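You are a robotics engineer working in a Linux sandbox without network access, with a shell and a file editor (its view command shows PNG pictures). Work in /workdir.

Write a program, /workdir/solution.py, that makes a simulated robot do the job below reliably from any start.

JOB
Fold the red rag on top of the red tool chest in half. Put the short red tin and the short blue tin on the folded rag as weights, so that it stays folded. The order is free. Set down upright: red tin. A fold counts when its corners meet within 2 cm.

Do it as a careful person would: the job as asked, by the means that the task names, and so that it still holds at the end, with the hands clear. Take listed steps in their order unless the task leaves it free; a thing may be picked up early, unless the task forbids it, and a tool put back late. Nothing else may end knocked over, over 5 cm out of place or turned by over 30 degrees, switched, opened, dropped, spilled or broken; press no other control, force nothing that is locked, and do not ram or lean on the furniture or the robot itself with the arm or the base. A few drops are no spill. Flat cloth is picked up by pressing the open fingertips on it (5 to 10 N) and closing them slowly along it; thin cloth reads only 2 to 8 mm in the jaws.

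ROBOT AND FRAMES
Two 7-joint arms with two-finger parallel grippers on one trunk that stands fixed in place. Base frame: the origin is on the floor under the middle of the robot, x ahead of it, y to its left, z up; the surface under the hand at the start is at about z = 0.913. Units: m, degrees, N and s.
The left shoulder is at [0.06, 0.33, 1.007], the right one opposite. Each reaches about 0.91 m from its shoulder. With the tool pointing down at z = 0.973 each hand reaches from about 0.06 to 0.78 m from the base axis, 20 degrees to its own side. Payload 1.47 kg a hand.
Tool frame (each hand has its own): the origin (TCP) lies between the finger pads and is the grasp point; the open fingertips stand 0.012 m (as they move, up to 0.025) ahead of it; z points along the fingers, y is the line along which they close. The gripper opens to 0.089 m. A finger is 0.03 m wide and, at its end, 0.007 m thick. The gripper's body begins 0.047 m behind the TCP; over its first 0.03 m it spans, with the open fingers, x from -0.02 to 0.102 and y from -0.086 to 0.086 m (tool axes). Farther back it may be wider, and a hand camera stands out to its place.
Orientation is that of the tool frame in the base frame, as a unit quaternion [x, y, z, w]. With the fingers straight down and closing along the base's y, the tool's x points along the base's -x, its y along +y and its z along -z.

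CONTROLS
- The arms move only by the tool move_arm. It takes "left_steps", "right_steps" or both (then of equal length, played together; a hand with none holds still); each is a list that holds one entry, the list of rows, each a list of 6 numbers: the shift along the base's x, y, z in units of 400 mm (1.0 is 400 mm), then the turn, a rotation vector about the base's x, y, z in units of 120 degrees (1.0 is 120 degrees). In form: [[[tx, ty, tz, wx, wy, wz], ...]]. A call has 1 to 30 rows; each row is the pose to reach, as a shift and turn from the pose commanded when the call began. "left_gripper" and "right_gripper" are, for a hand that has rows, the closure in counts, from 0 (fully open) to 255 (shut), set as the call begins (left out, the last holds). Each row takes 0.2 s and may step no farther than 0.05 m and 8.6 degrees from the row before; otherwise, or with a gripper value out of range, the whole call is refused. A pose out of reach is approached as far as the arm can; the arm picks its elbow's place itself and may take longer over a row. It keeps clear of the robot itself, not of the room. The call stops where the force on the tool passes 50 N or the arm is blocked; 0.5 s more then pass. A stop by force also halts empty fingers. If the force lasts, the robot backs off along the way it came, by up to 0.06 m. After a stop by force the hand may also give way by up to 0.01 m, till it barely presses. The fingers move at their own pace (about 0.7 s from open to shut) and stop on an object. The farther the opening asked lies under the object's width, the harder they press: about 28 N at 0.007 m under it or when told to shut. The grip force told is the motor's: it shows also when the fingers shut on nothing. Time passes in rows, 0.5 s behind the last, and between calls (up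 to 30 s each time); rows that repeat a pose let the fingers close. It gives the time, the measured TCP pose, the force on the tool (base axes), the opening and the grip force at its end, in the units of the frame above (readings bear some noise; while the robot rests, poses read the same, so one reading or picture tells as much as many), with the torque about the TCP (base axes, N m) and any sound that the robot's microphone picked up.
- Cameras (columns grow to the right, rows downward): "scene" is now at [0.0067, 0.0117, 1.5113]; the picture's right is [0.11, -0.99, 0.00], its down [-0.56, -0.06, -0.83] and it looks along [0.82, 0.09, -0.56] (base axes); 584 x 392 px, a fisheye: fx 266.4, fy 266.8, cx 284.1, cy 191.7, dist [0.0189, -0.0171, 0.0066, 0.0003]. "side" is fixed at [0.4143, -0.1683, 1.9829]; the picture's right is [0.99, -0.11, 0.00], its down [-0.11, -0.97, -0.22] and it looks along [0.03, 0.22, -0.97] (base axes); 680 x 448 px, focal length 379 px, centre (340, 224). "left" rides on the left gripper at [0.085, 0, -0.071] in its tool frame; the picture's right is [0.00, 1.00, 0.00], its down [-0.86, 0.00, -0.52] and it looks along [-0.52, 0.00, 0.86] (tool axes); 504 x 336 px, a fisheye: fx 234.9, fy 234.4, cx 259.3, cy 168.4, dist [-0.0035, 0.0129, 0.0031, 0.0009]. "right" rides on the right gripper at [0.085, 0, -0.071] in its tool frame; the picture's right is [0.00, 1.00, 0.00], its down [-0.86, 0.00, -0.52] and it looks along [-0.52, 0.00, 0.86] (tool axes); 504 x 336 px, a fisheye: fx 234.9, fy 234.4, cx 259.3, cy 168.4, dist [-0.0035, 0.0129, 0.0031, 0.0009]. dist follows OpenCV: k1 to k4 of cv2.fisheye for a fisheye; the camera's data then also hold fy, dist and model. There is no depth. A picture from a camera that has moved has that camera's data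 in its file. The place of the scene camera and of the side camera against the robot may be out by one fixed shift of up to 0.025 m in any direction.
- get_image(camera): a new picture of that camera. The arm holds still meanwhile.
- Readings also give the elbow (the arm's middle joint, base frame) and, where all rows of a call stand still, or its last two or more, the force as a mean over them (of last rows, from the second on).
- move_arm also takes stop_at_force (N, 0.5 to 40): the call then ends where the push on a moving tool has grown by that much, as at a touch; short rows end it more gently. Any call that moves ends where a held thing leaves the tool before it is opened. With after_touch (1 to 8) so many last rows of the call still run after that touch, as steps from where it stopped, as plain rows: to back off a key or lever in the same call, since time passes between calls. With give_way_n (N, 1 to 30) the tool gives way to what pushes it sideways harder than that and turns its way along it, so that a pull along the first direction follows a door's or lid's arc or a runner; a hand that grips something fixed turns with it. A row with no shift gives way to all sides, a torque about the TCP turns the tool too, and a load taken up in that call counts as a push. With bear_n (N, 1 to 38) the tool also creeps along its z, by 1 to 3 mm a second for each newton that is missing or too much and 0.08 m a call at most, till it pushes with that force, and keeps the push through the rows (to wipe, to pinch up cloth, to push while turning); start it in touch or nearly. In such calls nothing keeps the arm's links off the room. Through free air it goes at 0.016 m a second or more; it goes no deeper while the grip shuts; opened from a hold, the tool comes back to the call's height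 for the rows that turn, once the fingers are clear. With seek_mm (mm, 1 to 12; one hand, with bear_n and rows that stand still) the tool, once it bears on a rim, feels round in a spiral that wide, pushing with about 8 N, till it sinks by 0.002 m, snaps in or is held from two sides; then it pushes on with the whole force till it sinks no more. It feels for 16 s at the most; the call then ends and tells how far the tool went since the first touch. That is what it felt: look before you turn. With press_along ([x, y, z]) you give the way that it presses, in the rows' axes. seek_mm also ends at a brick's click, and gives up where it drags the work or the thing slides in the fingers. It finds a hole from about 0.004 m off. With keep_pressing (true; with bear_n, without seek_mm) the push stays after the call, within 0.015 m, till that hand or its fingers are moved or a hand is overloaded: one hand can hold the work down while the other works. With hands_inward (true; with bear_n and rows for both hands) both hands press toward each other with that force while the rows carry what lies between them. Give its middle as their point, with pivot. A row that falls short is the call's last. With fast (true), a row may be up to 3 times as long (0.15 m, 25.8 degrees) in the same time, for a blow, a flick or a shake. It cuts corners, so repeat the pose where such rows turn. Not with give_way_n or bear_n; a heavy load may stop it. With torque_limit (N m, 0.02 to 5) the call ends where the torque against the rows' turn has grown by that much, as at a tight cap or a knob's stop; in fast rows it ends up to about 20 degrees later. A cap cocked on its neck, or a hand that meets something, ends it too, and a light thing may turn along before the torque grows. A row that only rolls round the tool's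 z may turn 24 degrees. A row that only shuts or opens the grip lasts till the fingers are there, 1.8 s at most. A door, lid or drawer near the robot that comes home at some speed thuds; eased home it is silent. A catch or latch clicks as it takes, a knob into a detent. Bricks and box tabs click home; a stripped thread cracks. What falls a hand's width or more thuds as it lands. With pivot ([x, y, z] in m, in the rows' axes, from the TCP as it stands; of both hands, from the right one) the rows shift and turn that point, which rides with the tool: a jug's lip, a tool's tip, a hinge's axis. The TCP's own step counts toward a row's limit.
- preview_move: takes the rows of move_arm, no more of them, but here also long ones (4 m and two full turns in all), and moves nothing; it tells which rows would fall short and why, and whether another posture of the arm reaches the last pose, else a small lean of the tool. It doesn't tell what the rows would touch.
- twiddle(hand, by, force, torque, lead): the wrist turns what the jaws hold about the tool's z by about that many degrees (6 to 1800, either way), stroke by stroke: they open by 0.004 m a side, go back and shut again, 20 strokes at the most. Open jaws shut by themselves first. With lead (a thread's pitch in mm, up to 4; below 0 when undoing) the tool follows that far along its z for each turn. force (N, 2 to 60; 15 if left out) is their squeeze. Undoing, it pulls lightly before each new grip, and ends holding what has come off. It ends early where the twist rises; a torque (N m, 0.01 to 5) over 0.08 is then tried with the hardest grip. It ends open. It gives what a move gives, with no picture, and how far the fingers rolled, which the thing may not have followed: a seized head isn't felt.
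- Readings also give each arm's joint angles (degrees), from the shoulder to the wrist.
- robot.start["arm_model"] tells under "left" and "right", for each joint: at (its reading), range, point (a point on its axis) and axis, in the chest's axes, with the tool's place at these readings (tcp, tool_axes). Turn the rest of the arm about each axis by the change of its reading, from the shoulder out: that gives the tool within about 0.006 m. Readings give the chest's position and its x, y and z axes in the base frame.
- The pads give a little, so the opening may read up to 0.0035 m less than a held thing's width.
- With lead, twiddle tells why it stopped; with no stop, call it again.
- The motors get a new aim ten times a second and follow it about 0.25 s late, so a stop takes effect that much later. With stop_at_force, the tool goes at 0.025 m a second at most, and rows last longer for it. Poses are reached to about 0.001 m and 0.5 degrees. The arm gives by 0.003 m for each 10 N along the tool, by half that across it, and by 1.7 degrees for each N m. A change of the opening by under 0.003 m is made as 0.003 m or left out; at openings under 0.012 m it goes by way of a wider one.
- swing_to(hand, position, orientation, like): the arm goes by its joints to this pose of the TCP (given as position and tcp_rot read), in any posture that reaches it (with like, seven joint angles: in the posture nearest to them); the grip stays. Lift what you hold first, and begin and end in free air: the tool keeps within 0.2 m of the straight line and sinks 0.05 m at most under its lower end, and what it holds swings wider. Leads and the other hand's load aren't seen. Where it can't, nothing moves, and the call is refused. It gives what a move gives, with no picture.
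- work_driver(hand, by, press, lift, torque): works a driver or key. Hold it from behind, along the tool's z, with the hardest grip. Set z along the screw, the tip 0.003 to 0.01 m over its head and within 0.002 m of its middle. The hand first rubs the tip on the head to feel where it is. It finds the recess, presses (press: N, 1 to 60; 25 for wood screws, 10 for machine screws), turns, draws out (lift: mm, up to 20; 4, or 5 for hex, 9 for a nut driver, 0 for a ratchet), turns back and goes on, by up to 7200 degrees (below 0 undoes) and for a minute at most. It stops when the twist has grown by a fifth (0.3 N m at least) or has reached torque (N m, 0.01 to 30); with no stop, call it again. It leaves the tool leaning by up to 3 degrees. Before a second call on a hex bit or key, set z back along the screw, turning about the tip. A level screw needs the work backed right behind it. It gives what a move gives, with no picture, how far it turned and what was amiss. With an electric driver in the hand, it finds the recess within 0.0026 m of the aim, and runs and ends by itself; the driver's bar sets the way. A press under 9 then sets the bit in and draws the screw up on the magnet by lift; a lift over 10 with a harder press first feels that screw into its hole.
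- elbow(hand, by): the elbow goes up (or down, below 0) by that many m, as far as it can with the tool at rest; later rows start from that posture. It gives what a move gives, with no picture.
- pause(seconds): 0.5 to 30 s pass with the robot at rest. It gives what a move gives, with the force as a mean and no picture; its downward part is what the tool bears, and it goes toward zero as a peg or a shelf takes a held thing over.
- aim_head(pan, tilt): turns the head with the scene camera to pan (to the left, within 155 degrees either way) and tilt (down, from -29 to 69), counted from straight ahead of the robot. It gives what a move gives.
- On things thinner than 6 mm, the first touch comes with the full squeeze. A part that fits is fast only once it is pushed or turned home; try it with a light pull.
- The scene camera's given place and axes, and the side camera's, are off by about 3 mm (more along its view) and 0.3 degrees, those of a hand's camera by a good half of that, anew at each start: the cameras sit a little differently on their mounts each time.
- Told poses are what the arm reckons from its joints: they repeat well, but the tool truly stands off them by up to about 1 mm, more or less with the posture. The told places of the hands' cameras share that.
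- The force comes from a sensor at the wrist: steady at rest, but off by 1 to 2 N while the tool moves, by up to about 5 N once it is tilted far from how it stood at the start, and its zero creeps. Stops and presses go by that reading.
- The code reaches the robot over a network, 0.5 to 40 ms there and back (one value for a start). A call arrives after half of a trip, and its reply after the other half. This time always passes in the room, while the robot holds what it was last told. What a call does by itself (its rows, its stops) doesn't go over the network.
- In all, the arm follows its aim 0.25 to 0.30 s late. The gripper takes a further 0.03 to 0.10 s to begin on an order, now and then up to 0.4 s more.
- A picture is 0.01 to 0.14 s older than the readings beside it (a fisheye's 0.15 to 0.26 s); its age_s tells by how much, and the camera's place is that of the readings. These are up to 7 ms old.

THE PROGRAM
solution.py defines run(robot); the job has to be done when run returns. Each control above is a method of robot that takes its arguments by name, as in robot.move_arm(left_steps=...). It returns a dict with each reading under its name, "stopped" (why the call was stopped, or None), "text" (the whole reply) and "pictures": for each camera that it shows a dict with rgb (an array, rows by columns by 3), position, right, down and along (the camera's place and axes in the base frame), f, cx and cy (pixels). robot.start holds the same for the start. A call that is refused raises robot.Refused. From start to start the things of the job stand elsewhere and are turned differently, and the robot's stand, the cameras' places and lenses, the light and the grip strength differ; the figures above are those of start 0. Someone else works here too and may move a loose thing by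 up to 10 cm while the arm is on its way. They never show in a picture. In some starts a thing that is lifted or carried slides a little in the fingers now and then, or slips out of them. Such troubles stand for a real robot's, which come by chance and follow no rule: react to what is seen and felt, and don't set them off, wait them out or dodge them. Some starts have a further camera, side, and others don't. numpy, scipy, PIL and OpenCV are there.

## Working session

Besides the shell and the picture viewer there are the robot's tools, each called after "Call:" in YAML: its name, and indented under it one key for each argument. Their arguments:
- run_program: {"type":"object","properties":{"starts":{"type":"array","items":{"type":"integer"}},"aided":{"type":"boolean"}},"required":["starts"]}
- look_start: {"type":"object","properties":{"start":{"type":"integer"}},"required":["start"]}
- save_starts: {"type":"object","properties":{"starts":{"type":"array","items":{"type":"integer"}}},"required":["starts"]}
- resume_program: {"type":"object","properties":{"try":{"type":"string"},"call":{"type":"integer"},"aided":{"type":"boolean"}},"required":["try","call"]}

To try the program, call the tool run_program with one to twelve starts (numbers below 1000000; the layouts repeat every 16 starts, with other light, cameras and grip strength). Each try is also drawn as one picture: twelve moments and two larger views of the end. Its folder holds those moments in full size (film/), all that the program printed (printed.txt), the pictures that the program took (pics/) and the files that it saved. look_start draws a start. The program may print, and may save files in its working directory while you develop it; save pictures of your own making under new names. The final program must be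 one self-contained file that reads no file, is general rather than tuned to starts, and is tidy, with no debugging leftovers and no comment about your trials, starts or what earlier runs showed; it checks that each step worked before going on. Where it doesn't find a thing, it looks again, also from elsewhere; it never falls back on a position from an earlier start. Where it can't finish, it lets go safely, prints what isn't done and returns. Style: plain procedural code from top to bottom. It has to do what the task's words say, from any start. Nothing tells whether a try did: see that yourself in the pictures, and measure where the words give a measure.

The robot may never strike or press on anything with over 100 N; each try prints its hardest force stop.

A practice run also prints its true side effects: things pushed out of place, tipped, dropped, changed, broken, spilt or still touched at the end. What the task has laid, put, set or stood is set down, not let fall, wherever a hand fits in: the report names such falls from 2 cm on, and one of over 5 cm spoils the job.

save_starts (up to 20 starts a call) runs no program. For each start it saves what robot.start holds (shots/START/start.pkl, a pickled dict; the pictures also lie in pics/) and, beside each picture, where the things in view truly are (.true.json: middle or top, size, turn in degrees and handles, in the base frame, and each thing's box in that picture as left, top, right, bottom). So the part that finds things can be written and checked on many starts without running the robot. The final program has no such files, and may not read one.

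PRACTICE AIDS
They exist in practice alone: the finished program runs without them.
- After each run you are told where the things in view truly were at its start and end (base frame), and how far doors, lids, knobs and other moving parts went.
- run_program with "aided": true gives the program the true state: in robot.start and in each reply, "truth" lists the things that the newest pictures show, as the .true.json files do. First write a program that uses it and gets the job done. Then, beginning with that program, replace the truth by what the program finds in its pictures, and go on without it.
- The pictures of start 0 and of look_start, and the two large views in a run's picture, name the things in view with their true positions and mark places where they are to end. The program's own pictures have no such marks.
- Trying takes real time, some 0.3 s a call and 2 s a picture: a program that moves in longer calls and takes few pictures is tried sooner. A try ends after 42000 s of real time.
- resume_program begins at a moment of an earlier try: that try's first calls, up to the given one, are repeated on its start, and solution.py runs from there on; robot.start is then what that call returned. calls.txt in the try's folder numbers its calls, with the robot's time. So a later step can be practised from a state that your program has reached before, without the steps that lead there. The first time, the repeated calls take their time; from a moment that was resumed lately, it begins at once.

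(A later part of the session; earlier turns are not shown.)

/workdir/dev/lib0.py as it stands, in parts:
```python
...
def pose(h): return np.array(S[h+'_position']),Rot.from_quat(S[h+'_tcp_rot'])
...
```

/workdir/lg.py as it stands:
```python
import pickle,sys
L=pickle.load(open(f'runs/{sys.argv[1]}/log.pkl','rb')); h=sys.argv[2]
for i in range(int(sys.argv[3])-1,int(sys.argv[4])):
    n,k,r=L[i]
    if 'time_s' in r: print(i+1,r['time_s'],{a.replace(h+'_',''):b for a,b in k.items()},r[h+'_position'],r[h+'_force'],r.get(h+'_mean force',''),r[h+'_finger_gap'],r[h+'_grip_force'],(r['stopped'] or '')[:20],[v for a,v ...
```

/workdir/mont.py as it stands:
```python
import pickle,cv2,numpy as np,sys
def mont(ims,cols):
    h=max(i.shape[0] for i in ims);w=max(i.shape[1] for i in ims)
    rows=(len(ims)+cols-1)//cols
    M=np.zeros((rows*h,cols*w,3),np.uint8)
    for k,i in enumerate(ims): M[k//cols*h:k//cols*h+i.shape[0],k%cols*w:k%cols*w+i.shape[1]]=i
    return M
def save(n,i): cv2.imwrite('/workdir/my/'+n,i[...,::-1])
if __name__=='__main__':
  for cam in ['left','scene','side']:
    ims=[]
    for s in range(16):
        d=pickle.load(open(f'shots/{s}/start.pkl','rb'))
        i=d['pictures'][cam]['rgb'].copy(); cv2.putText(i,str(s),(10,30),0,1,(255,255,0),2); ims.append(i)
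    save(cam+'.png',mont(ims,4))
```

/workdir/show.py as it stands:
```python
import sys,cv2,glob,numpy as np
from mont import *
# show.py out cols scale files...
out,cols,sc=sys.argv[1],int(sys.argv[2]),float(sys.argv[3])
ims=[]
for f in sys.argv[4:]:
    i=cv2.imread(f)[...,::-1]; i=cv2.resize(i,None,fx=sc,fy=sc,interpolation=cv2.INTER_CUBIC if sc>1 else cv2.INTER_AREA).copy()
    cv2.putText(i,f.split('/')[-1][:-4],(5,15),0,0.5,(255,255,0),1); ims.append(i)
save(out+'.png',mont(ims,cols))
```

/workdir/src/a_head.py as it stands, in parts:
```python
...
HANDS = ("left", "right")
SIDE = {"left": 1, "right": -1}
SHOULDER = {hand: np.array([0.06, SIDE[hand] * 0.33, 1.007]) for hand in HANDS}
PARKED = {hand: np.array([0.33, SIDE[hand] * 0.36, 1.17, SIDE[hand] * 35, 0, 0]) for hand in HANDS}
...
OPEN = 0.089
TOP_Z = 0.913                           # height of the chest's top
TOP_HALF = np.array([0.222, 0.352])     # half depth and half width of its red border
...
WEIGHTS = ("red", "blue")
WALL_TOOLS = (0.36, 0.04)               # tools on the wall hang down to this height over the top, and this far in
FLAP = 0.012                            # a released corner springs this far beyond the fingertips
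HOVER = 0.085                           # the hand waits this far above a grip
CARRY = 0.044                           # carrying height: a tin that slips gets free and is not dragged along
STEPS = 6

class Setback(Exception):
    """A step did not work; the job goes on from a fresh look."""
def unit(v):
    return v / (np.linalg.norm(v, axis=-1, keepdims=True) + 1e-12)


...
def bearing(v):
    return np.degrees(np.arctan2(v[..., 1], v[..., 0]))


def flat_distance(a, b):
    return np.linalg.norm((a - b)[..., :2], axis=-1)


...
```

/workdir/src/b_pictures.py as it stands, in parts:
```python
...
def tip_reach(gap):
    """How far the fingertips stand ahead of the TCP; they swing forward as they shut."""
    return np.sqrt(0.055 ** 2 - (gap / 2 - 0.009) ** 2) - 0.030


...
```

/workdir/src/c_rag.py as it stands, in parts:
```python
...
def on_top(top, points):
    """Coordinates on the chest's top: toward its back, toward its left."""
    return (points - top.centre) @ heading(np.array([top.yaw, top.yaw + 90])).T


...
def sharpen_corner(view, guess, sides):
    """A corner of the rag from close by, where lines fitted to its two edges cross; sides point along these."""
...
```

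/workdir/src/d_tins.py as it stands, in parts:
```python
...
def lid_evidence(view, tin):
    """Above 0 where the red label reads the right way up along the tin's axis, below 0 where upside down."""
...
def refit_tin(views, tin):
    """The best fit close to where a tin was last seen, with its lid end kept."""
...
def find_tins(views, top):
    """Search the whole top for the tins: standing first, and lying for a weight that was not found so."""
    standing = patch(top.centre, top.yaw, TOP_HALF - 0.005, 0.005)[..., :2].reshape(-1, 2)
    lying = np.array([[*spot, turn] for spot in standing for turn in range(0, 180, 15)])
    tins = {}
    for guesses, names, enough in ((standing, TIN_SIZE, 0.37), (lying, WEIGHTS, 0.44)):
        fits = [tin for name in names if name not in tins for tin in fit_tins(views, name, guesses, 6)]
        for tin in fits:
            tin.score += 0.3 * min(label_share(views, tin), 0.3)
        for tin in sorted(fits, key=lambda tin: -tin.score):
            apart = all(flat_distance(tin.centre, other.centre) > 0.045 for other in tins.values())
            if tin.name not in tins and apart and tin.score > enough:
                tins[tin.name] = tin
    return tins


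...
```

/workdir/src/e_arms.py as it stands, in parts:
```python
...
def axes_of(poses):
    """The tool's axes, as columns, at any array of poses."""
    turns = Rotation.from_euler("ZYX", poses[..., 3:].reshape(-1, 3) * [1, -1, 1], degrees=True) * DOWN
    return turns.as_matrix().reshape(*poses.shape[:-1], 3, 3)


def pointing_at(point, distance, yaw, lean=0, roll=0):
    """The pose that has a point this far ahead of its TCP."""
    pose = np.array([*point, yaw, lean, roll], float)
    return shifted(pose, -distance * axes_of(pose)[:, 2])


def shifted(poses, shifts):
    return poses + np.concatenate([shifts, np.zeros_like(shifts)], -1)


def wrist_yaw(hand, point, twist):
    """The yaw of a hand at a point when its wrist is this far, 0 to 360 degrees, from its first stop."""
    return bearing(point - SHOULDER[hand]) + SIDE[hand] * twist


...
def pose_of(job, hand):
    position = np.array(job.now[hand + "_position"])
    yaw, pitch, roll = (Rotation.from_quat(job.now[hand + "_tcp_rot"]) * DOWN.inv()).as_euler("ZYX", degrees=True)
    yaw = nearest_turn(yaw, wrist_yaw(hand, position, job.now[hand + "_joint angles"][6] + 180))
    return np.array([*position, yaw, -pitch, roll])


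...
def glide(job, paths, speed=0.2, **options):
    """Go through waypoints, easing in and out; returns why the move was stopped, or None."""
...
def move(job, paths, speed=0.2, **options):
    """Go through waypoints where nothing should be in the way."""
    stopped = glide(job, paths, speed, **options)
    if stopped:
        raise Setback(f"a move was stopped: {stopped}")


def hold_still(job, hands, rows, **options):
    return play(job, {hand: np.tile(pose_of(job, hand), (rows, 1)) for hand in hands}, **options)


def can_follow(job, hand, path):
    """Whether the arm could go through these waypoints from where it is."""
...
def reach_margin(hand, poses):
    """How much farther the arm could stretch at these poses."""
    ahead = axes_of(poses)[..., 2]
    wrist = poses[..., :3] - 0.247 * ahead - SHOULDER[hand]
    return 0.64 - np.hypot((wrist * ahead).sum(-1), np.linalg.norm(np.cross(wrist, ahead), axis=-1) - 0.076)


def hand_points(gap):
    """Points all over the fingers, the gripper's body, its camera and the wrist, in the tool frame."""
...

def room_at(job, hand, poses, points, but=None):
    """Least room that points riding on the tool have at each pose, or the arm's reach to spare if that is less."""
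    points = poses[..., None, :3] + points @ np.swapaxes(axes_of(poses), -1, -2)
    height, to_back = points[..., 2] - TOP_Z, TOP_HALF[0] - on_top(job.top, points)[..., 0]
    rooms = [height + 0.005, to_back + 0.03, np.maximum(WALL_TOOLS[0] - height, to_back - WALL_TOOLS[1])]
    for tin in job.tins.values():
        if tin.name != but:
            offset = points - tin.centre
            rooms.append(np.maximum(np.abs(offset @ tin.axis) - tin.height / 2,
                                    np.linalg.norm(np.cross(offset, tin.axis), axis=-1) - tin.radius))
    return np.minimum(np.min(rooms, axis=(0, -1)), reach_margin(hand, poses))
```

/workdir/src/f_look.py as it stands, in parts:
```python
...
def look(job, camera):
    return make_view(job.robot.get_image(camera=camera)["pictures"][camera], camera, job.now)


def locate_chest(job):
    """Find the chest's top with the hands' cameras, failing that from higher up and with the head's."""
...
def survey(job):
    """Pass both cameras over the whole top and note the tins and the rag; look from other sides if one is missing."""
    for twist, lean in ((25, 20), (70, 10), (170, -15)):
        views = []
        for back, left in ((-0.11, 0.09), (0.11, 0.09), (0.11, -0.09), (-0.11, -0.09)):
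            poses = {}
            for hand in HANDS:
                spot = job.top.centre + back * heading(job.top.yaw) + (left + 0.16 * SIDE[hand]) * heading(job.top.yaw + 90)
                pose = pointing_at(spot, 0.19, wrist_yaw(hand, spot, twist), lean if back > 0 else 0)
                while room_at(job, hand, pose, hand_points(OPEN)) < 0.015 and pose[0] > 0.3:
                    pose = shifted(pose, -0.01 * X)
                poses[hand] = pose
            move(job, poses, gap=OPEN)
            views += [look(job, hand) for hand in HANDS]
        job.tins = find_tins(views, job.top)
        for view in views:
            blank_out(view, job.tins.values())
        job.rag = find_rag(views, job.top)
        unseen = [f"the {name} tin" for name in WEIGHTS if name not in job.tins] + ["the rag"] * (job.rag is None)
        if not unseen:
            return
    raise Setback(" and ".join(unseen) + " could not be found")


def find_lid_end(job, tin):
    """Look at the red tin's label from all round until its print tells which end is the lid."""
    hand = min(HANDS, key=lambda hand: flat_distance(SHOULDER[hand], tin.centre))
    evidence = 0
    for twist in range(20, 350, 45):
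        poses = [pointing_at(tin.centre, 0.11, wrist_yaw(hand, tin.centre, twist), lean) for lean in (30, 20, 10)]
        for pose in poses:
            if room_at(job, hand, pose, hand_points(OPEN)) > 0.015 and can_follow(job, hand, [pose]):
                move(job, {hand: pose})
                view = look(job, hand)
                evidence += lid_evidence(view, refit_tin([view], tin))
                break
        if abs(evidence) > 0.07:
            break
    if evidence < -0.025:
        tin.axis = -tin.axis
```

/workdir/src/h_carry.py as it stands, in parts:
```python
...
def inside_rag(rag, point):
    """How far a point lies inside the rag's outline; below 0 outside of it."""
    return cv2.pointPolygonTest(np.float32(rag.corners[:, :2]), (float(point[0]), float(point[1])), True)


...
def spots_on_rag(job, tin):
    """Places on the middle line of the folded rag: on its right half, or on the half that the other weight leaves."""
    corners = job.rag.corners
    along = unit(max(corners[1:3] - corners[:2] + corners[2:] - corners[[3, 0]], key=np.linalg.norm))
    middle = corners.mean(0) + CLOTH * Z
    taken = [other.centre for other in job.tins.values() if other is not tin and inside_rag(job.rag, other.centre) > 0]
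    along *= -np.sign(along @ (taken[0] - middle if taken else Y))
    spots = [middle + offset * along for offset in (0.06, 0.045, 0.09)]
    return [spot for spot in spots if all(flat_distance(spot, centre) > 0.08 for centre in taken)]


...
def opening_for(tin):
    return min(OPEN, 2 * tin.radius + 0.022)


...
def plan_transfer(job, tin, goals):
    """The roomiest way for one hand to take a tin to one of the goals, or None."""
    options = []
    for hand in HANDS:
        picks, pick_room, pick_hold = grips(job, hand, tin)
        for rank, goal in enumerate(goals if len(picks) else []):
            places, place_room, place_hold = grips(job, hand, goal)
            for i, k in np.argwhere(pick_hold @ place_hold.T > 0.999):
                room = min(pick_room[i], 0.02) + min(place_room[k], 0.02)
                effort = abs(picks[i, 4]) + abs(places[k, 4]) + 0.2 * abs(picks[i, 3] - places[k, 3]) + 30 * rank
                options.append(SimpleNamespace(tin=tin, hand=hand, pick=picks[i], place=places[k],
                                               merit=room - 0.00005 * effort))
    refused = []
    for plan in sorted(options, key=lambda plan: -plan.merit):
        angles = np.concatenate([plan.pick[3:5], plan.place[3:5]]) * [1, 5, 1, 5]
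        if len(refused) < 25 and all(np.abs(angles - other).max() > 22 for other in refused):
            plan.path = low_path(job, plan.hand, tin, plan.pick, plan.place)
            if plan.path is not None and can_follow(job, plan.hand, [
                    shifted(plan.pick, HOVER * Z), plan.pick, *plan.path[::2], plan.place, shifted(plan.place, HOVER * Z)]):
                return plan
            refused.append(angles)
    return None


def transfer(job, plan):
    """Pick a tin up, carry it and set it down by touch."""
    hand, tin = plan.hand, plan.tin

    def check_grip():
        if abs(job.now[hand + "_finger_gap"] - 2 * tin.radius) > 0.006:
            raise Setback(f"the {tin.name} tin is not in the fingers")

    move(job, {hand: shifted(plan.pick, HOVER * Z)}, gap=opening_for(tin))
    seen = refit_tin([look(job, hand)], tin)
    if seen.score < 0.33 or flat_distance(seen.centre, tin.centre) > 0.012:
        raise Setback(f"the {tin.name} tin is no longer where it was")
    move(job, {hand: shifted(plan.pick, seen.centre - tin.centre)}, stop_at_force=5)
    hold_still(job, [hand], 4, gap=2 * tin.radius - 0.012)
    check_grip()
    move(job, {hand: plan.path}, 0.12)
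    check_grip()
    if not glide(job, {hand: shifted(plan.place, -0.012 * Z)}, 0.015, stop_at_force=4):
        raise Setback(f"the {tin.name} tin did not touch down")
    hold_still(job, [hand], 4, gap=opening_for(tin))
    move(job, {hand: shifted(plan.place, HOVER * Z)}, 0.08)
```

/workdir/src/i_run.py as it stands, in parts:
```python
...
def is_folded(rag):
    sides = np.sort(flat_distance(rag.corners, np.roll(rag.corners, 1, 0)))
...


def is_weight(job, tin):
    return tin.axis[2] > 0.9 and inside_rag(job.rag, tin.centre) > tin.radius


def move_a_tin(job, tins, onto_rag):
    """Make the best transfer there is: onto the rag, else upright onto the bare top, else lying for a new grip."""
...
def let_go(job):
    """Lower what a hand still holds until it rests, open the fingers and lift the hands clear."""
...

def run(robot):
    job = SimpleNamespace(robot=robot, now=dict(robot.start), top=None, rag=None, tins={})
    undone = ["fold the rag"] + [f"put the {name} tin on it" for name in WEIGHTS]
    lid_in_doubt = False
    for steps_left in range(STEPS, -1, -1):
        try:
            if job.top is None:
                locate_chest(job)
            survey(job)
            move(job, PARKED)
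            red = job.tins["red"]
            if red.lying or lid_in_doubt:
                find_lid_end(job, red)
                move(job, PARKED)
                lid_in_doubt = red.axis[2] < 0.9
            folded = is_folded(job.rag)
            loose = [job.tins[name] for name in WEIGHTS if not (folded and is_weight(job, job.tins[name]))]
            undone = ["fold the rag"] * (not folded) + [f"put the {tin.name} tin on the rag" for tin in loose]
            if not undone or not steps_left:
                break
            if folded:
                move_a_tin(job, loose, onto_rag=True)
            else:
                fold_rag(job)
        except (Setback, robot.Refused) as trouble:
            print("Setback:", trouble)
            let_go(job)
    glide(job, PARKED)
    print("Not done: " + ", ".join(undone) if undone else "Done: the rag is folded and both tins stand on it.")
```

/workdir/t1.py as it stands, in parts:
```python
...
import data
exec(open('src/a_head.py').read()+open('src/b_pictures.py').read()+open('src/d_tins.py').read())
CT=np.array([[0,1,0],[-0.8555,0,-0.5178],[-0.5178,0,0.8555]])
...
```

```bash
cd /workdir && cat >> src/e_arms.py <<'E'


def way_to(job, hand, pose):
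    """Waypoints to a pose for an empty hand, bowed toward the robot as far as it takes to have room."""
    here, points = pose_of(job, hand), hand_points(OPEN)
    shares = np.linspace(0, 1, 13)[1:, None]
    ways = [shifted(here + shares * (pose - here), -bow * np.sin(np.pi * shares) * X) for bow in (0, 0.04, 0.08, 0.12)]
    return max(ways, key=lambda way: min(room_at(job, hand, way[:-1], points).min(), 0.02))


def park(job):
    move(job, {hand: way_to(job, hand, PARKED[hand]) for hand in HANDS})
E
python3 - <<'E'
s=open('src/f_look.py').read()
s=s[:s.index('def find_lid_end')]+'''def find_lid_end(job, tin):
    """Look at the red tin's label from all round until its print tells which end is the lid."""
    hand = min(HANDS, key=lambda hand: flat_distance(SHOULDER[hand], tin.centre))
    evidence = 0
    for yaw in wrist_yaw(hand, tin.centre, np.arange(20, 350, 45)):
        for lean in (35, 25, 15):
            way = way_to(job, hand, pointing_at(tin.centre, 0.10, yaw, lean))
            if room_at(job, hand, way, hand_points(OPEN)).min() > 0.01 and can_follow(job, hand, way):
                move(job, {hand: way}, gap=OPEN)
                view = look(job, hand)
                evidence += lid_evidence(view, refit_tin([view], tin))
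                break
        if abs(evidence) > 0.07:
            break
    if evidence < -0.008:
        tin.axis = -tin.axis
    park(job)
'''
s=s.replace('''        if not unseen:
            return
''','''        park(job)
        if not unseen:
            return
''')
open('src/f_look.py','w').write(s)
s=open('src/d_tins.py').read()
s=s.replace("for turn in range(0, 180, 15)","for turn in range(90, 270, 15)")
open('src/d_tins.py','w').write(s)
s=open('src/h_carry.py').read()
s=s.replace("(0.06, 0.045, 0.09)","(0.047, 0.06, 0.09)")
s=s.replace('''            if plan.path is not None and can_follow(job, plan.hand, [
                    shifted(plan.pick, HOVER * Z), plan.pick, *plan.path[::2], plan.place, shifted(plan.place, HOVER * Z)]):
''','''            plan.way = way_to(job, plan.hand, shifted(plan.pick, HOVER * Z))
            if plan.path is not None and can_follow(job, plan.hand, [*plan.way, plan.pick, *plan.path[::2], plan.place]):
''')
s=s.replace("move(job, {hand: shifted(plan.pick, HOVER * Z)}, gap","move(job, {hand: plan.way}, gap")
s=s.replace("hold_still(job, [hand], 4, gap=2","job.in_hand.add(tin.name)\n    hold_still(job, [hand], 5, gap=2").replace("move(job, {hand: plan.path}, 0.12)","move(job, {hand: plan.path}, 0.05 if tin.lying else 0.1)")
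s=s.replace("    hold_still(job, [hand], 4, gap=opening_for(tin))\n","    check_grip()\n    job.in_hand.remove(tin.name)\n    hold_still(job, [hand], 4, gap=opening_for(tin))\n").replace("job.in_hand","job.unsettled")
open('src/h_carry.py','w').write(s)
E
cat > src/g_fold.py <<'E'
# ---------------------------------------------------------------- folding

def plan_fold(rag):
    """For each hand, the near corner that it takes, the far corner that it goes to and the way to the other hand."""
    corners = np.roll(rag.corners, -np.argmin((rag.corners + np.roll(rag.corners, -1, 0))[:, 0]), 0)
    onward = unit(corners[2] + corners[3] - corners[0] - corners[1])
    return SimpleNamespace(near=dict(zip(HANDS, corners[[0, 1]])), far=dict(zip(HANDS, corners[[3, 2]])),
                           onward=onward, inward={hand: SIDE[hand] * np.cross(onward, Z) for hand in HANDS})


def fold_poses(fold, shares, shifts=0 * Z):
    """Both hands' poses at these shares of the way: over a ridge that keeps the cloth slack, leaning ever more."""
    poses = {}
    for hand in HANDS:
        start, end = fold.near[hand] + 0.0065 * fold.onward, fold.far[hand] - FLAP * fold.onward + 0.02 * Z
        tips = [start + s * (end - start) + min(0.25 * s, 0.3 * (1 - s), 0.11) * Z for s in shares]
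        poses[hand] = shifted(np.array([
            pointing_at(tip + 0.014 * fold.inward[hand], tip_reach(0.01), bearing(fold.onward) + 90 * SIDE[hand],
                        roll=-20 * SIDE[hand] * s) for tip, s in zip(tips, shares)]), shifts)
    return poses


def leaving_poses(fold):
    """The way on and up that slips the opened fingers off the corners."""
    return fold_poses(fold, [1], 0.028 * fold.onward + np.array([0.02 * Z, 0.07 * Z]))


def hinders_fold(job, tin):
    fold = plan_fold(job.rag)
    poses = np.vstack([*fold_poses(fold, np.linspace(0, 1, 21)).values(), *leaving_poses(fold).values()])
    room = distance_to(tin, riding_on(poses, hand_points(PINCH))).min()
    return room < 0.004 or inside_rag(job.rag, tin.centre) > -tin.radius - 0.005


def fold_rag(job):
    """Pinch up the two near corners and lay them on the two far ones."""
    fold = plan_fold(job.rag)

    def check_pinch():
        if min(job.now[hand + "_finger_gap"] for hand in HANDS) < 0.0008:
            raise Setback("a corner of the rag is not in the fingers")

    move(job, fold_poses(fold, [0], 0.09 * Z), gap=OPEN)
    for hand in HANDS:
        corner = sharpen_corner(look(job, hand), fold.near[hand], [fold.onward, fold.inward[hand]])
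        if corner is None or flat_distance(corner, fold.near[hand]) > 0.02:
            raise Setback("the rag is no longer where it was")
        fold.near[hand] = corner
    move(job, fold_poses(fold, [0], 0.005 * Z), 0.06, gap=PINCH)
    hold_still(job, HANDS, 8, bear_n=7)
    hold_still(job, HANDS, 8, bear_n=7, gap=0)
    check_pinch()

    # The lower layer creeps over the mat, so its corners are measured again just before the end.
    move(job, fold_poses(fold, np.linspace(0.05, 0.9, 18)), 0.06)
    for hand in HANDS:
        corner = sharpen_corner(look(job, hand), fold.far[hand], [-fold.onward, fold.inward[hand]])
        if corner is not None:
            fold.far[hand] = corner
    move(job, fold_poses(fold, [1]), 0.06)
    check_pinch()
    hold_still(job, HANDS, 3, gap=0.022)
    move(job, leaving_poses(fold), 0.04)
    for hand in HANDS:
        sharpen_corner(look(job, hand), fold.far[hand], [-fold.onward, fold.inward[hand]])
E
python3 - <<'E'
s=open('src/e_arms.py').read()
a=s.index('def room_at'); b=s.index('def way_to')
s=s[:a]+'''def riding_on(poses, points):
    """Where points of the tool frame are at each pose."""
    return poses[..., None, :3] + points @ np.swapaxes(axes_of(poses), -1, -2)


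def distance_to(tin, points):
    offset = points - tin.centre
    return np.maximum(np.abs(offset @ tin.axis) - tin.height / 2,
                      np.linalg.norm(np.cross(offset, tin.axis), axis=-1) - tin.radius)


def room_at(job, hand, poses, points, but=None):
    """Least room that points of the tool frame have at each pose, or the arm's reach to spare if that is less."""
    points = riding_on(poses, points)
    height, to_back = points[..., 2] - TOP_Z, TOP_HALF[0] - on_top(job.top, points)[..., 0]
    rooms = [height + 0.005, to_back + WALL, np.maximum(WALL_TOOLS[0] - height, to_back - WALL_TOOLS[1])]
    rooms += [distance_to(tin, points) for tin in job.tins.values() if tin.name != but]
    return np.minimum(np.min(rooms, axis=(0, -1)), reach_margin(hand, poses))


'''+s[b:]
open('src/e_arms.py','w').write(s)
s=open('src/a_head.py').read()
s=s.replace("WALL_TOOLS =","WALL = 0.03                             # room between the chest's back edge and the wall\nWALL_TOOLS =").replace("FLAP =","PINCH = 0.033                           # opening that sets one finger on the rag's edge and one beside it\nFLAP =").replace("STEPS = 6","STEPS = 12                              # moves and retries before giving up")
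open('src/a_head.py','w').write(s)
s=open('src/i_run.py').read()
s=s[:s.index('def run(')]+'''def run(robot):
    job = SimpleNamespace(robot=robot, now=dict(robot.start), top=None, rag=None, tins={}, unsettled=set())
    undone = ["fold the rag"] + [f"put the {name} tin on the rag" for name in WEIGHTS]
    lid_in_doubt = False
    for steps_left in range(STEPS, -1, -1):
        try:
            if job.top is None:
                locate_chest(job)
            survey(job)
            folded, red = is_folded(job.rag), job.tins["red"]
            lid_in_doubt = lid_in_doubt or red.lying
            if folded and lid_in_doubt:
                find_lid_end(job, red)
                lid_in_doubt = red.axis[2] < 0.9
            loose = [job.tins[name] for name in WEIGHTS if not (folded and is_weight(job, job.tins[name]))]
            undone = ["fold the rag"] * (not folded) + [f"put the {tin.name} tin on the rag" for tin in loose]
            if not undone or not steps_left:
                break
            in_the_way = [tin for tin in loose if hinders_fold(job, tin)]
            if folded:
                move_a_tin(job, loose, onto_rag=True)
            elif not is_spread(job.rag):
                raise Setback("the rag is neither spread out nor folded in half")
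            elif in_the_way:
                move_a_tin(job, in_the_way, onto_rag=False)
            else:
                fold_rag(job)
        except (Setback, robot.Refused) as trouble:
            print("Setback:", trouble)
            let_go(job)
    glide(job, PARKED)
    print("Not done: " + ", ".join(undone) if undone else "Done: the rag is folded and both tins stand on it.")
'''
s=s.replace('''def is_weight(job, tin):
    return tin.axis[2] > 0.9 and inside_rag(job.rag, tin.centre) > tin.radius''','''def is_spread(rag):
    sides = flat_distance(rag.corners, np.roll(rag.corners, 1, 0))
    return sides.min() > 0.85 * sides.max()


def is_weight(job, tin):
    """Whether a tin was set down, not let slip, and stands upright with its whole foot on the rag."""
    return tin.name not in job.unsettled and tin.axis[2] > 0.9 and inside_rag(job.rag, tin.centre) > tin.radius''')
open('src/i_run.py','w').write(s)
E
sed -i 's/np.round(path\[0\], 2), np.round(path\[-1\], 2), _LOG\[-1\]\[2\]\[.text.\]\[:200\]/np.round(path[-1], 2).tolist(), _LOG[-1][2]["text"][:60] + _LOG[-1][2]["text"][-150:]/' dev/dbg.py; ./mk.sh dbg.py
```

```text
(no output)
```

Call:
run_program:
  starts: [1,3,9,4,13,14]
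  aided: true

```text
start 1: the program ran to its end; ended at 174 s after 92 calls; force stops 0; side effects: none; picture: runs/013_start1/film.png
truly, at the start (base frame, m): shop rag middle [0.569, -0.101, 0.914], its own corners [[0.665, 0.099, 0.914], [0.38, -0.002, 0.914], [0.476, -0.291, 0.914], [0.761, -0.19, 0.914]], 100% lying open; mechanic's chest top top [0.57, 0.05, 0.913], turned -90.0 degrees; paste tin middle [0.401, 0.363, 0.948], turned -100.0 degrees; tips tin middle [0.769, 0.361, 0.938], turned -4.0 degrees; wax tin middle [0.61, 0.33, 0.943], turned 180.0 degrees; mechanic chest wrenches drawer middle [0.496, 0.05, 0.836], slid to 0.0 (shut 0.0, open 0.344); tee hex key middle [0.76, -0.075, 1.398], turned -90.0 degrees
truly, at the end (base frame, m): shop rag middle [0.652, -0.072, 0.915], its own corners [[0.673, 0.098, 0.914], [0.673, 0.094, 0.926], [0.761, -0.191, 0.924], [0.753, -0.195, 0.914]], 54% lying open; mechanic's chest top top [0.57, 0.05, 0.913], turned -90.0 degrees; paste tin middle [0.669, -0.117, 0.95], turned -109.0 degrees; tips tin middle [0.644, -0.03, 0.94], turned -43.0 degrees; wax tin middle [0.61, 0.33, 0.943], turned 180.0 degrees
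truly, parts that move: mechanic chest wrenches drawer slides from 0 (shut) to 344 (open) mm: 0 at the start, 0 to 0 on the way, 0 at the end; mechanic chest sockets drawer slides from 0 (shut) to 344 (open) mm: 0 at the start, 0 to 0 on the way, 0 at the end; mechanic chest drills drawer slides from 0 (shut) to 344 (open) mm: 0 at the start, 0 to 0 on the way, 0 at the end; mechanic chest files drawer slides from 0 (shut) to 344 (open) mm: 0 at the start, 0 to 0 on the way, 0 at the end; tip five drawer slides from 0 (shut) to 144 (open) mm: 0 at the start, 0 to 0 on the way, 0 at the end; mechanic chest clamps drawer slides from 0 (shut) to 344 (open) mm: 0 at the start, 0 to 0 on the way, 0 at the end
Done: the rag is folded and both tins stand on it.

start 3: the program ran to its end; ended at 351 s after 167 calls; force stops 0; side effects: none; picture: runs/013_start3/film.png
truly, at the start (base frame, m): shop rag middle [0.519, -0.101, 0.914], its own corners [[0.615, 0.099, 0.914], [0.33, -0.002, 0.914], [0.426, -0.291, 0.914], [0.711, -0.19, 0.914]], 100% lying open; mechanic's chest top top [0.52, 0.05, 0.913], turned -90.0 degrees; paste tin middle [0.677, 0.201, 0.948], turned 113.0 degrees; tips tin middle [0.69, 0.131, 0.938], turned 175.0 degrees; mechanic chest wrenches drawer middle [0.446, 0.05, 0.836], slid to 0.0 (shut 0.0, open 0.344); wax tin middle [0.613, 0.33, 0.943], turned 180.0 degrees; tee hex key middle [0.71, -0.075, 1.398], turned -90.0 degrees; tee hex key middle [0.71, -0.24, 1.395], turned -90.0 degrees; tee hex key middle [0.71, 0.09, 1.401], turned -90.0 degrees; tee hex key middle [0.71, 0.255, 1.404], turned -90.0 degrees
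truly, at the end (base frame, m): shop rag middle [0.601, -0.071, 0.915], its own corners [[0.628, 0.099, 0.914], [0.625, 0.093, 0.928], [0.705, -0.196, 0.923], [0.702, -0.196, 0.914]], 53% lying open; mechanic's chest top top [0.52, 0.05, 0.913], turned -90.0 degrees; paste tin middle [0.591, -0.027, 0.95], turned 135.0 degrees; tips tin middle [0.613, -0.113, 0.94], turned 175.0 degrees; wax tin middle [0.613, 0.33, 0.943], turned 180.0 degrees; tip five drawer middle [0.629, -0.67, 1.085], slid to 0.0 (shut 0.0, open 0.144)
truly, parts that move: mechanic chest wrenches drawer slides from 0 (shut) to 344 (open) mm: 0 at the start, 0 to 0 on the way, 0 at the end; mechanic chest sockets drawer slides from 0 (shut) to 344 (open) mm: 0 at the start, 0 to 0 on the way, 0 at the end; mechanic chest drills drawer slides from 0 (shut) to 344 (open) mm: 0 at the start, 0 to 0 on the way, 0 at the end; tip twelve drawer slides from 0 (shut) to 144 (open) mm: 0 at the start, 0 to 0 on the way, 0 at the end; tip five drawer slides from 0 (shut) to 144 (open) mm: 0 at the start, 0 to 0 on the way, 0 at the end; mechanic chest files drawer slides from 0 (shut) to 344 (open) mm: 0 at the start, 0 to 0 on the way, 0 at the end; mechanic chest clamps drawer slides from 0 (shut) to 344 (open) mm: 0 at the start, 0 to 0 on the way, 0 at the end; tip twenty drawer slides from 0 (shut) to 144 (open) mm: 0 at the start, 0 to 0 on the way, 0 at the end
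Setback: a move was stopped: stopped in row 13 (left hand): the held thing left the tool; the commanded pose is now the measured one
Done: the rag is folded and both tins stand on it.

start 9: the program ran to its end; ended at 159 s after 89 calls; force stops 0; side effects: none; picture: runs/013_start9/film.png
truly, at the start (base frame, m): shop rag middle [0.569, -0.101, 0.914], its own corners [[0.665, 0.099, 0.914], [0.38, -0.002, 0.914], [0.476, -0.291, 0.914], [0.761, -0.19, 0.914]], 100% lying open; mechanic's chest top top [0.57, 0.05, 0.913], turned -90.0 degrees; paste tin middle [0.444, 0.193, 0.948], turned 33.0 degrees; tips tin middle [0.617, 0.3, 0.938], turned 177.0 degrees; wax tin middle [0.53, 0.284, 0.943], turned 180.0 degrees; mechanic chest wrenches drawer middle [0.496, 0.05, 0.836], slid to 0.0 (shut 0.0, open 0.344)
truly, at the end (base frame, m): shop rag middle [0.649, -0.074, 0.915], its own corners [[0.669, 0.098, 0.914], [0.67, 0.091, 0.926], [0.757, -0.196, 0.924], [0.754, -0.194, 0.914]], 54% lying open; mechanic's chest top top [0.57, 0.05, 0.913], turned -90.0 degrees; paste tin middle [0.67, -0.121, 0.95], turned 29.0 degrees; tips tin middle [0.639, -0.031, 0.94], turned 167.0 degrees; wax tin middle [0.53, 0.284, 0.943], turned 180.0 degrees
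truly, parts that move: mechanic chest wrenches drawer slides from 0 (shut) to 344 (open) mm: 0 at the start, 0 to 0 on the way, 0 at the end; mechanic chest sockets drawer slides from 0 (shut) to 344 (open) mm: 0 at the start, 0 to 0 on the way, 0 at the end; mechanic chest drills drawer slides from 0 (shut) to 344 (open) mm: 0 at the start, 0 to 0 on the way, 0 at the end; mechanic chest files drawer slides from 0 (shut) to 344 (open) mm: 0 at the start, 0 to 0 on the way, 0 at the end; tip five drawer slides from 0 (shut) to 144 (open) mm: 0 at the start, 0 to 0 on the way, 0 at the end; mechanic chest clamps drawer slides from 0 (shut) to 344 (open) mm: 0 at the start, 0 to 0 on the way, 0 at the end
Done: the rag is folded and both tins stand on it.

start 4: the program ran to its end; ended at 195 s after 109 calls; force stops 0; side effects: none; picture: runs/013_start4/film.png
truly, at the start (base frame, m): shop rag middle [0.569, -0.001, 0.914], its own corners [[0.665, 0.199, 0.914], [0.38, 0.098, 0.914], [0.476, -0.191, 0.914], [0.761, -0.09, 0.914]], 100% lying open; mechanic's chest top top [0.57, 0.15, 0.913], turned -90.0 degrees; paste tin middle [0.561, 0.349, 0.948], turned -77.0 degrees; tips tin middle [0.772, 0.252, 0.938], turned 144.0 degrees; mechanic chest wrenches drawer middle [0.496, 0.15, 0.836], slid to 0.0 (shut 0.0, open 0.344); tee hex key middle [0.76, -0.14, 1.395], turned -90.0 degrees
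truly, at the end (base frame, m): shop rag middle [0.649, 0.029, 0.915], its own corners [[0.673, 0.2, 0.914], [0.669, 0.193, 0.927], [0.754, -0.094, 0.924], [0.752, -0.093, 0.914]], 53% lying open; mechanic's chest top top [0.57, 0.15, 0.913], turned -90.0 degrees; paste tin middle [0.662, -0.016, 0.95], turned -79.0 degrees; tips tin middle [0.637, 0.072, 0.94], turned 119.0 degrees; wax tin middle [0.648, 0.43, 0.943], turned 180.0 degrees; tip twelve drawer middle [0.679, -0.57, 1.157], slid to 0.0 (shut 0.0, open 0.144); tip twenty drawer middle [0.679, -0.57, 1.229], slid to 0.0 (shut 0.0, open 0.144); tip five drawer middle [0.679, -0.57, 1.085], slid to 0.0 (shut 0.0, open 0.144); mechanic chest wrenches drawer middle [0.496, 0.15, 0.836], slid to 0.0 (shut 0.0, open 0.344); shroud five drawer middle [0.679, -0.57, 1.301], slid to 0.0 (shut 0.0, open 0.144)
truly, parts that move: mechanic chest wrenches drawer slides from 0 (shut) to 344 (open) mm: 0 at the start, 0 to 0 on the way, 0 at the end; mechanic chest sockets drawer slides from 0 (shut) to 344 (open) mm: 0 at the start, 0 to 0 on the way, 0 at the end; mechanic chest drills drawer slides from 0 (shut) to 344 (open) mm: 0 at the start, 0 to 0 on the way, 0 at the end; tip twelve drawer slides from 0 (shut) to 144 (open) mm: 0 at the start, 0 to 0 on the way, 0 at the end; tip twenty drawer slides from 0 (shut) to 144 (open) mm: 0 at the start, 0 to 0 on the way, 0 at the end; tip five drawer slides from 0 (shut) to 144 (open) mm: 0 at the start, 0 to 0 on the way, 0 at the end; shroud five drawer slides from 0 (shut) to 144 (open) mm: 0 at the start, 0 to 0 on the way, 0 at the end; mechanic chest files drawer slides from 0 (shut) to 344 (open) mm: 0 at the start, 0 to 0 on the way, 0 at the end
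Setback: the blue tin is no longer where it was
Done: the rag is folded and both tins stand on it.

start 13: the program ran to its end; ended at 211 s after 114 calls; force stops 0; side effects: none; picture: runs/013_start13/film.png
truly, at the start (base frame, m): shop rag middle [0.569, -0.051, 0.914], its own corners [[0.665, 0.149, 0.914], [0.38, 0.048, 0.914], [0.476, -0.241, 0.914], [0.761, -0.14, 0.914]], 100% lying open; mechanic's chest top top [0.57, 0.1, 0.913], turned -90.0 degrees; paste tin middle [0.528, 0.296, 0.948], turned 109.0 degrees; tips tin middle [0.638, 0.318, 0.938], turned 123.0 degrees; wax tin middle [0.436, 0.38, 0.943], turned 180.0 degrees; mechanic chest wrenches drawer middle [0.496, 0.1, 0.836], slid to 0.0 (shut 0.0, open 0.344); tee hex key middle [0.76, -0.025, 1.398], turned -90.0 degrees
truly, at the end (base frame, m): shop rag middle [0.645, -0.012, 0.915], its own corners [[0.667, 0.158, 0.914], [0.672, 0.149, 0.933], [0.753, -0.135, 0.923], [0.746, -0.135, 0.914]], 53% lying open; mechanic's chest top top [0.57, 0.1, 0.913], turned -90.0 degrees; paste tin middle [0.66, -0.058, 0.95], turned 113.0 degrees; tips tin middle [0.64, 0.028, 0.94], turned 108.0 degrees; wax tin middle [0.436, 0.38, 0.943], turned 180.0 degrees; tip twenty drawer middle [0.679, -0.62, 1.229], slid to 0.0 (shut 0.0, open 0.144)
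truly, parts that move: mechanic chest wrenches drawer slides from 0 (shut) to 344 (open) mm: 0 at the start, 0 to 0 on the way, 0 at the end; mechanic chest sockets drawer slides from 0 (shut) to 344 (open) mm: 0 at the start, 0 to 0 on the way, 0 at the end; mechanic chest drills drawer slides from 0 (shut) to 344 (open) mm: 0 at the start, 0 to 0 on the way, 0 at the end; tip twelve drawer slides from 0 (shut) to 144 (open) mm: 0 at the start, 0 to 0 on the way, 0 at the end; tip twenty drawer slides from 0 (shut) to 144 (open) mm: 0 at the start, 0 to 0 on the way, 0 at the end; tip five drawer slides from 0 (shut) to 144 (open) mm: 0 at the start, 0 to 0 on the way, 0 at the end; mechanic chest files drawer slides from 0 (shut) to 344 (open) mm: 0 at the start, 0 to 0 on the way, 0 at the end; mechanic chest clamps drawer slides from 0 (shut) to 344 (open) mm: 0 at the start, 0 to 0 on the way, 0 at the end
Setback: the blue tin is not in the fingers
Done: the rag is folded and both tins stand on it.

start 14: the program ran to its end; ended at 155 s after 90 calls; force stops 0; side effects: none; picture: runs/013_start14/film.png
truly, at the start (base frame, m): shop rag middle [0.519, -0.051, 0.914], its own corners [[0.615, 0.149, 0.914], [0.33, 0.048, 0.914], [0.426, -0.241, 0.914], [0.711, -0.14, 0.914]], 100% lying open; mechanic's chest top top [0.52, 0.1, 0.913], turned -90.0 degrees; paste tin middle [0.542, 0.199, 0.948], turned -63.0 degrees; tips tin middle [0.517, 0.389, 0.938], turned -18.0 degrees; wax tin middle [0.376, 0.38, 0.943], turned 180.0 degrees; mechanic chest wrenches drawer middle [0.446, 0.1, 0.836], slid to 0.0 (shut 0.0, open 0.344); tee hex key middle [0.71, -0.025, 1.398], turned -90.0 degrees; tee hex key middle [0.71, -0.19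, 1.395], turned -90.0 degrees; mechanic chest sockets drawer middle [0.446, 0.1, 0.761], slid to 0.0 (shut 0.0, open 0.344)
truly, at the end (base frame, m): shop rag middle [0.6, -0.019, 0.915], its own corners [[0.626, 0.15, 0.914], [0.624, 0.146, 0.926], [0.706, -0.141, 0.923], [0.7, -0.145, 0.914]], 53% lying open; mechanic's chest top top [0.52, 0.1, 0.913], turned -90.0 degrees; paste tin middle [0.59, 0.033, 0.95], turned -66.0 degrees; tips tin middle [0.608, -0.061, 0.94], turned -19.0 degrees; wax tin middle [0.376, 0.38, 0.943], turned 180.0 degrees; tip five drawer middle [0.629, -0.62, 1.085], slid to 0.0 (shut 0.0, open 0.144); mechanic chest wrenches drawer middle [0.446, 0.1, 0.836], slid to 0.0 (shut 0.0, open 0.344)
truly, parts that move: mechanic chest wrenches drawer slides from 0 (shut) to 344 (open) mm: 0 at the start, 0 to 0 on the way, 0 at the end; mechanic chest sockets drawer slides from 0 (shut) to 344 (open) mm: 0 at the start, 0 to 0 on the way, 0 at the end; mechanic chest drills drawer slides from 0 (shut) to 344 (open) mm: 0 at the start, 0 to 0 on the way, 0 at the end; tip five drawer slides from 0 (shut) to 144 (open) mm: 0 at the start, 0 to 0 on the way, 0 at the end; shroud five drawer slides from 0 (shut) to 144 (open) mm: 0 at the start, 0 to 0 on the way, 0 at the end; shroud twelve drawer slides from 0 (shut) to 144 (open) mm: 0 at the start, 0 to 0 on the way, 0 at the end; mechanic chest files drawer slides from 0 (shut) to 344 (open) mm: 0 at the start, 0 to 0 on the way, 0 at the end; mechanic chest clamps drawer slides from 0 (shut) to 344 (open) mm: 0 at the start, 0 to 0 on the way, 0 at the end
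Done: the rag is folded and both tins stand on it.
```

```bash
cd /workdir && for d in runs/013_*; do echo == $d; grep -vE "survey|force on the tool changed" $d/debug.txt | cut -c1-150 | head -50; done
```

```text
== runs/013_start1
17 corner err(in,in) [2, 2] from guess [-1, -1]
18 corner err(in,in) [-1, -2] from guess [-3, -1]
24 corner err(in,in) [-1, 6] from guess [-2, 7]
25 corner None
29 corner err(in,in) [-3, 2] from guess [-11, -4]
30 corner err(in,in) [-9, -2] from guess [-2, -3]
45 transfer red left [0.398, 0.363, 0.974, 129.952, -30.0] [0.667, -0.115, 0.978, 128.674, -30.0] merit 0.037 lift 48
47 refit red 0.62 [3, 2]
68 transfer blue left [0.766, 0.36, 0.954, 347.341, 25.0] [0.64, -0.026, 0.958, 313.372, 25.0] merit 0.037 lift 48
71 refit blue 0.50 [-2, 1]
92 end fold L[-1, -4, 12] R[9, 2, 10] top 0.926
== runs/013_start13
17 corner err(in,in) [2, 3] from guess [0, -1]
18 corner err(in,in) [0, 0] from guess [-3, -2]
24 corner err(in,in) [-2, 3] from guess [1, -6]
25 corner err(in,in) [1, 0] from guess [10, 5]
29 corner err(in,in) [-8, 3] from guess [-17, -3]
30 corner err(in,in) [-8, -5] from guess [-10, -1]
45 transfer blue left [0.636, 0.315, 0.955, 163.481, -20.0] [0.66, -0.06, 0.959, 162.037, -20.0] merit 0.038 lift 48
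47 refit blue 0.65 [3, 4]
68 transfer red left [0.528, 0.295, 0.975, 140.498, -20.0] [0.661, -0.059, 0.979, 142.039, -20.0] merit 0.038 lift 48
70 refit red 0.67 [2, 2]
90 transfer blue left [0.727, 0.331, 0.955, 334.969, 15.0] [0.635, 0.031, 0.959, 317.505, 15.0] merit 0.038 lift 48
93 refit blue 0.62 [-5, 1]
114 end fold L[2, -10, 19] R[7, -2, 9] top 0.933
== runs/013_start14
17 corner err(in,in) [2, 4] from guess [1, 3]
18 corner err(in,in) [0, 1] from guess [-1, -1]
24 corner err(in,in) [1, 9] from guess [-9, 9]
25 corner None
29 corner err(in,in) [2, 5] from guess [-9, -3]
30 corner err(in,in) [-8, 1] from guess [-2, -2]
45 transfer blue left [0.51, 0.384, 0.955, 141.765, -10.0] [0.61, -0.063, 0.959, 139.448, -10.0] merit 0.039 lift 48
47 refit blue 0.58 [11, 2]
68 transfer red left [0.536, 0.196, 0.975, 69.277, 0.0] [0.585, 0.026, 0.979, 64.952, 0.0] merit 0.040 lift 48
70 refit red 0.66 [3, -5]
90 end fold L[-3, -3, 12] R[7, 2, 9] top 0.926
== runs/013_start3
17 corner err(in,in) [2, 5] from guess [1, 1]
18 corner err(in,in) [0, 1] from guess [-1, -1]
24 corner err(in,in) [-2, 7] from guess [-8, 7]
25 corner err(in,in) [0, 0] from guess [5, -3]
29 corner err(in,in) [0, 4] from guess [-10, -2]
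30 corner err(in,in) [-5, -2] from guess [-5, -3]
46 refit red 0.59 [-3, -1]
46 lid [-0.93 -0.36  0.  ] 0.000
49 refit red 0.53 [0, -3]
49 lid [-0.91 -0.42  0.  ] -0.026
51 transfer blue left [0.686, 0.132, 0.954, 117.197, -25.0] [0.612, -0.115, 0.958, 116.044, -25.0] merit 0.026 lift 74
53 refit blue 0.53 [5, -1]
75 refit red 0.55 [-2, -1]
75 lid [-0.93 -0.36  0.  ] 0.000
78 refit red 0.56 [0, -5]
78 lid [-0.92 -0.4   0.  ] -0.033
80 transfer red left [0.67, 0.196, 0.955, 22.5, 10.0] [0.482, 0.212, 0.955, 210.0, 10.0] merit 0.037 lift 44
82 refit red 0.51 [-1, -1]
86 stop stopped in row 13 (left hand): the held thing left the tool; the commanded pose is now the ('left', [0.5003, 0.2097, 0.998], [0.4, -0.9, 0.4],
106 refit red 0.54 [-2, 0]
106 lid [-0.98  0.17  0.  ] 0.013
109 refit red 0.56 [1, -3]
109 lid [-0.99  0.15  0.  ] -0.002
112 refit red 0.58 [4, -1]
112 lid [-0.99  0.15  0.  ] -0.000
115 refit red 0.58 [7, 1]
115 lid [-0.98  0.17  0.  ] 0.000
118 refit red 0.53 [6, 4]
118 lid [-0.99  0.15  0.  ] 0.000
121 refit red 0.52 [4, 7]
121 lid [-0.99  0.15  0.  ] 0.051
124 refit red 0.49 [4, 2]
124 lid [-0.99  0.15  0.  ] 0.063
127 transfer red right [0.484, 0.212, 0.95, -188.75, -65.0] [0.591, -0.031, 0.978, -255.276, 25.0] merit 0.035 lift 72
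130 refit red 0.58 [3, 2]
154 refit red 0.57 [1, 0]
154 lid [0. 0. 1.] 0.000
157 refit red 0.51 [0, 1]
157 lid [0. 0. 1.] 0.004
161 refit red 0.48 [3, -2]
161 lid [0. 0. 1.] 0.000
164 refit red 0.58 [1, 0]
164 lid [0. 0. 1.] 0.004
167 end fold L[-4, -5, 14] R[3, -1, 9] top 0.928
== runs/013_start4
17 corner err(in,in) [1, 1] from guess [-2, -3]
18 corner err(in,in) [-2, -1] from guess [-4, 0]
24 corner err(in,in) [-1, 2] from guess [-3, 1]
25 corner err(in,in) [3, -1] from guess [7, -1]
29 corner err(in,in) [1, 1] from guess [-9, -2]
30 corner err(in,in) [-2, -5] from guess [-4, -3]
45 transfer red left [0.558, 0.349, 0.975, 116.951, -20.0] [0.662, -0.015, 0.979, 115.074, -20.0] merit 0.038 lift 48
47 refit red 0.59 [3, -1]
67 transfer blue left [0.767, 0.25, 0.953, 178.594, -45.0] [0.632, 0.077, 0.957, 140.969, -45.0] merit 0.035 lift 48
69 refit blue 0.33 [2, 2]
87 transfer blue left [0.767, 0.251, 0.952, 178.642, -50.0] [0.631, 0.076, 0.956, 150.942, -50.0] merit 0.035 lift 48
89 refit blue 0.45 [-2, 1]
109 end fold L[-6, -6, 13] R[2, -1, 10] top 0.927
== runs/013_start9
17 corner err(in,in) [-1, 0] from guess [-4, -3]
18 corner err(in,in) [0, -1] from guess [-4, -1]
24 corner err(in,in) [3, 3] from guess [3, 3]
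25 corner err(in,in) [2, -5] from guess [8, -6]
29 corner err(in,in) [-1, 0] from guess [-8, -2]
30 corner err(in,in) [-3, -6] from guess [-5, -1]
45 transfer red right [0.443, 0.193, 0.975, 8.703, 10.0] [0.665, -0.121, 0.979, 3.997, 10.0] merit 0.039 lift 48
47 refit red 0.47 [-3, -2]
67 transfer blue left [0.614, 0.301, 0.955, 161.911, -15.0] [0.637, -0.03, 0.959, 153.029, -15.0] merit 0.038 lift 48
69 refit blue 0.51 [2, -2]
89 end fold L[-1, -7, 12] R[2, -3, 10] top 0.926
```

```bash
cd /workdir && grep survey runs/013_start13/debug.txt | cut -c1-200; python3 lg.py 013_start13 left 16 28;python3 lg.py 013_start13 right 19 28; python3 show.py b 4 0.9 $(for s in 13 14; do ls runs/013_start$s/pics/*left.png | sed -n 7,9p; ls runs/013_start$s/pics/*right.png | sed -n 8p; done)
```

```text
15 survey red 0.62 [1, -4] grey 0.61 [-1, -5] blue 0.55 [0, -5] sides [300, 295, 299, 296] 0.0882 fold L[-302, -6, 0] R[-302, -6, 0] top 0.916
43 survey red 0.61 [2, -3] grey 0.55 [0, -5] blue 0.54 [1, -3] sides [291, 149, 304, 148] 0.0458 fold L[2, -10, 19] R[7, -2, 9] top 0.933
66 survey red 0.60 [2, -3] grey 0.55 [0, -5] blue 0.49 [2, -3] sides [289, 149, 304, 149] 0.0457 fold L[2, -10, 19] R[7, -2, 9] top 0.933
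89 survey red 0.70 [1, -1] grey 0.54 [0, -5] blue 0.49 [1, -3] sides [291, 150, 303, 151] 0.0456 fold L[2, -10, 19] R[7, -2, 9] top 0.933
113 survey blue 0.68 [1, -1] red 0.65 [2, -1] grey 0.51 [0, -5] sides [289, 149, 304, 149] 0.0456 fold L[2, -10, 19] R[7, -2, 9] top 0.933
16 22.4 {'gripper': 0, 'right_gripper': 0} [0.3946, 0.0334, 1.0293] [0.4, 0.0, 0.4]  0.0887 0.0  []
19 25.5 {'gripper': 160, 'right_gripper': 160} [0.3937, 0.0355, 0.9447] [0.1, 0.0, 0.0]  0.0328 0.1  []
20 27.7 {'bear_n': 7} [0.3959, 0.0351, 0.9386] [0.2, 1.4, 8.0] [0.21, 0.13, 4.97] 0.0337 0.9  []
21 30.2 {'bear_n': 7, 'gripper': 255, 'right_gripper': 255} [0.3956, 0.0343, 0.9393] [0.3, -0.7, 6.5] [0.83, -0.37, 7.19] 0.0024 22.6  []
22 34.0 {} [0.5092, 0.0767, 1.0541] [0.5, -1.0, 0.4]  0.0024 23.2  []
23 37.6 {} [0.6222, 0.1151, 0.9866] [-0.1, 0.5, 1.2]  0.002 22.7  []
26 40.0 {} [0.6453, 0.1289, 0.9588] [0.0, 0.0, 1.2]  0.002 23.0  []
27 41.6 {'gripper': 192, 'right_gripper': 192} [0.6453, 0.1289, 0.9588] [0.0, 0.2, 1.3] [0.05, 0.14, 1.18] 0.0224 0.1  []
28 45.1 {} [0.6714, 0.1387, 1.0288] [0.0, 0.3, 1.0]  0.0219 0.1  []
19 25.5 {'left_gripper': 160, 'gripper': 160} [0.4778, -0.2262, 0.9453] [-0.2, -0.1, 0.0]  0.0328 0.1  []
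20 27.7 {'bear_n': 7} [0.4793, -0.2253, 0.9383] [0.3, -0.4, 7.3] [0.01, -0.1, 4.64] 0.0332 0.6  []
21 30.2 {'bear_n': 7, 'left_gripper': 255, 'gripper': 255} [0.4788, -0.2248, 0.9388] [-0.8, 0.9, 7.9] [-0.65, 0.83, 7.12] 0.0024 22.6  []
22 34.0 {} [0.5944, -0.1846, 1.0544] [-0.6, 1.1, -0.1]  0.0024 23.1  []
23 37.6 {} [0.7067, -0.1439, 0.9859] [-0.7, 0.0, -0.3]  0.0024 23.2  []
26 40.0 {} [0.7222, -0.1327, 0.9587] [-0.7, 0.3, -0.2]  0.0024 22.6  []
27 41.6 {'left_gripper': 192, 'gripper': 192} [0.7222, -0.1328, 0.9587] [-0.3, -0.1, -0.2] [-0.4, -0.03, -0.18] 0.0224 0.2  []
28 45.1 {} [0.748, -0.1238, 1.0283] [-0.1, 0.1, -0.1]  0.0224 0.1  []
```

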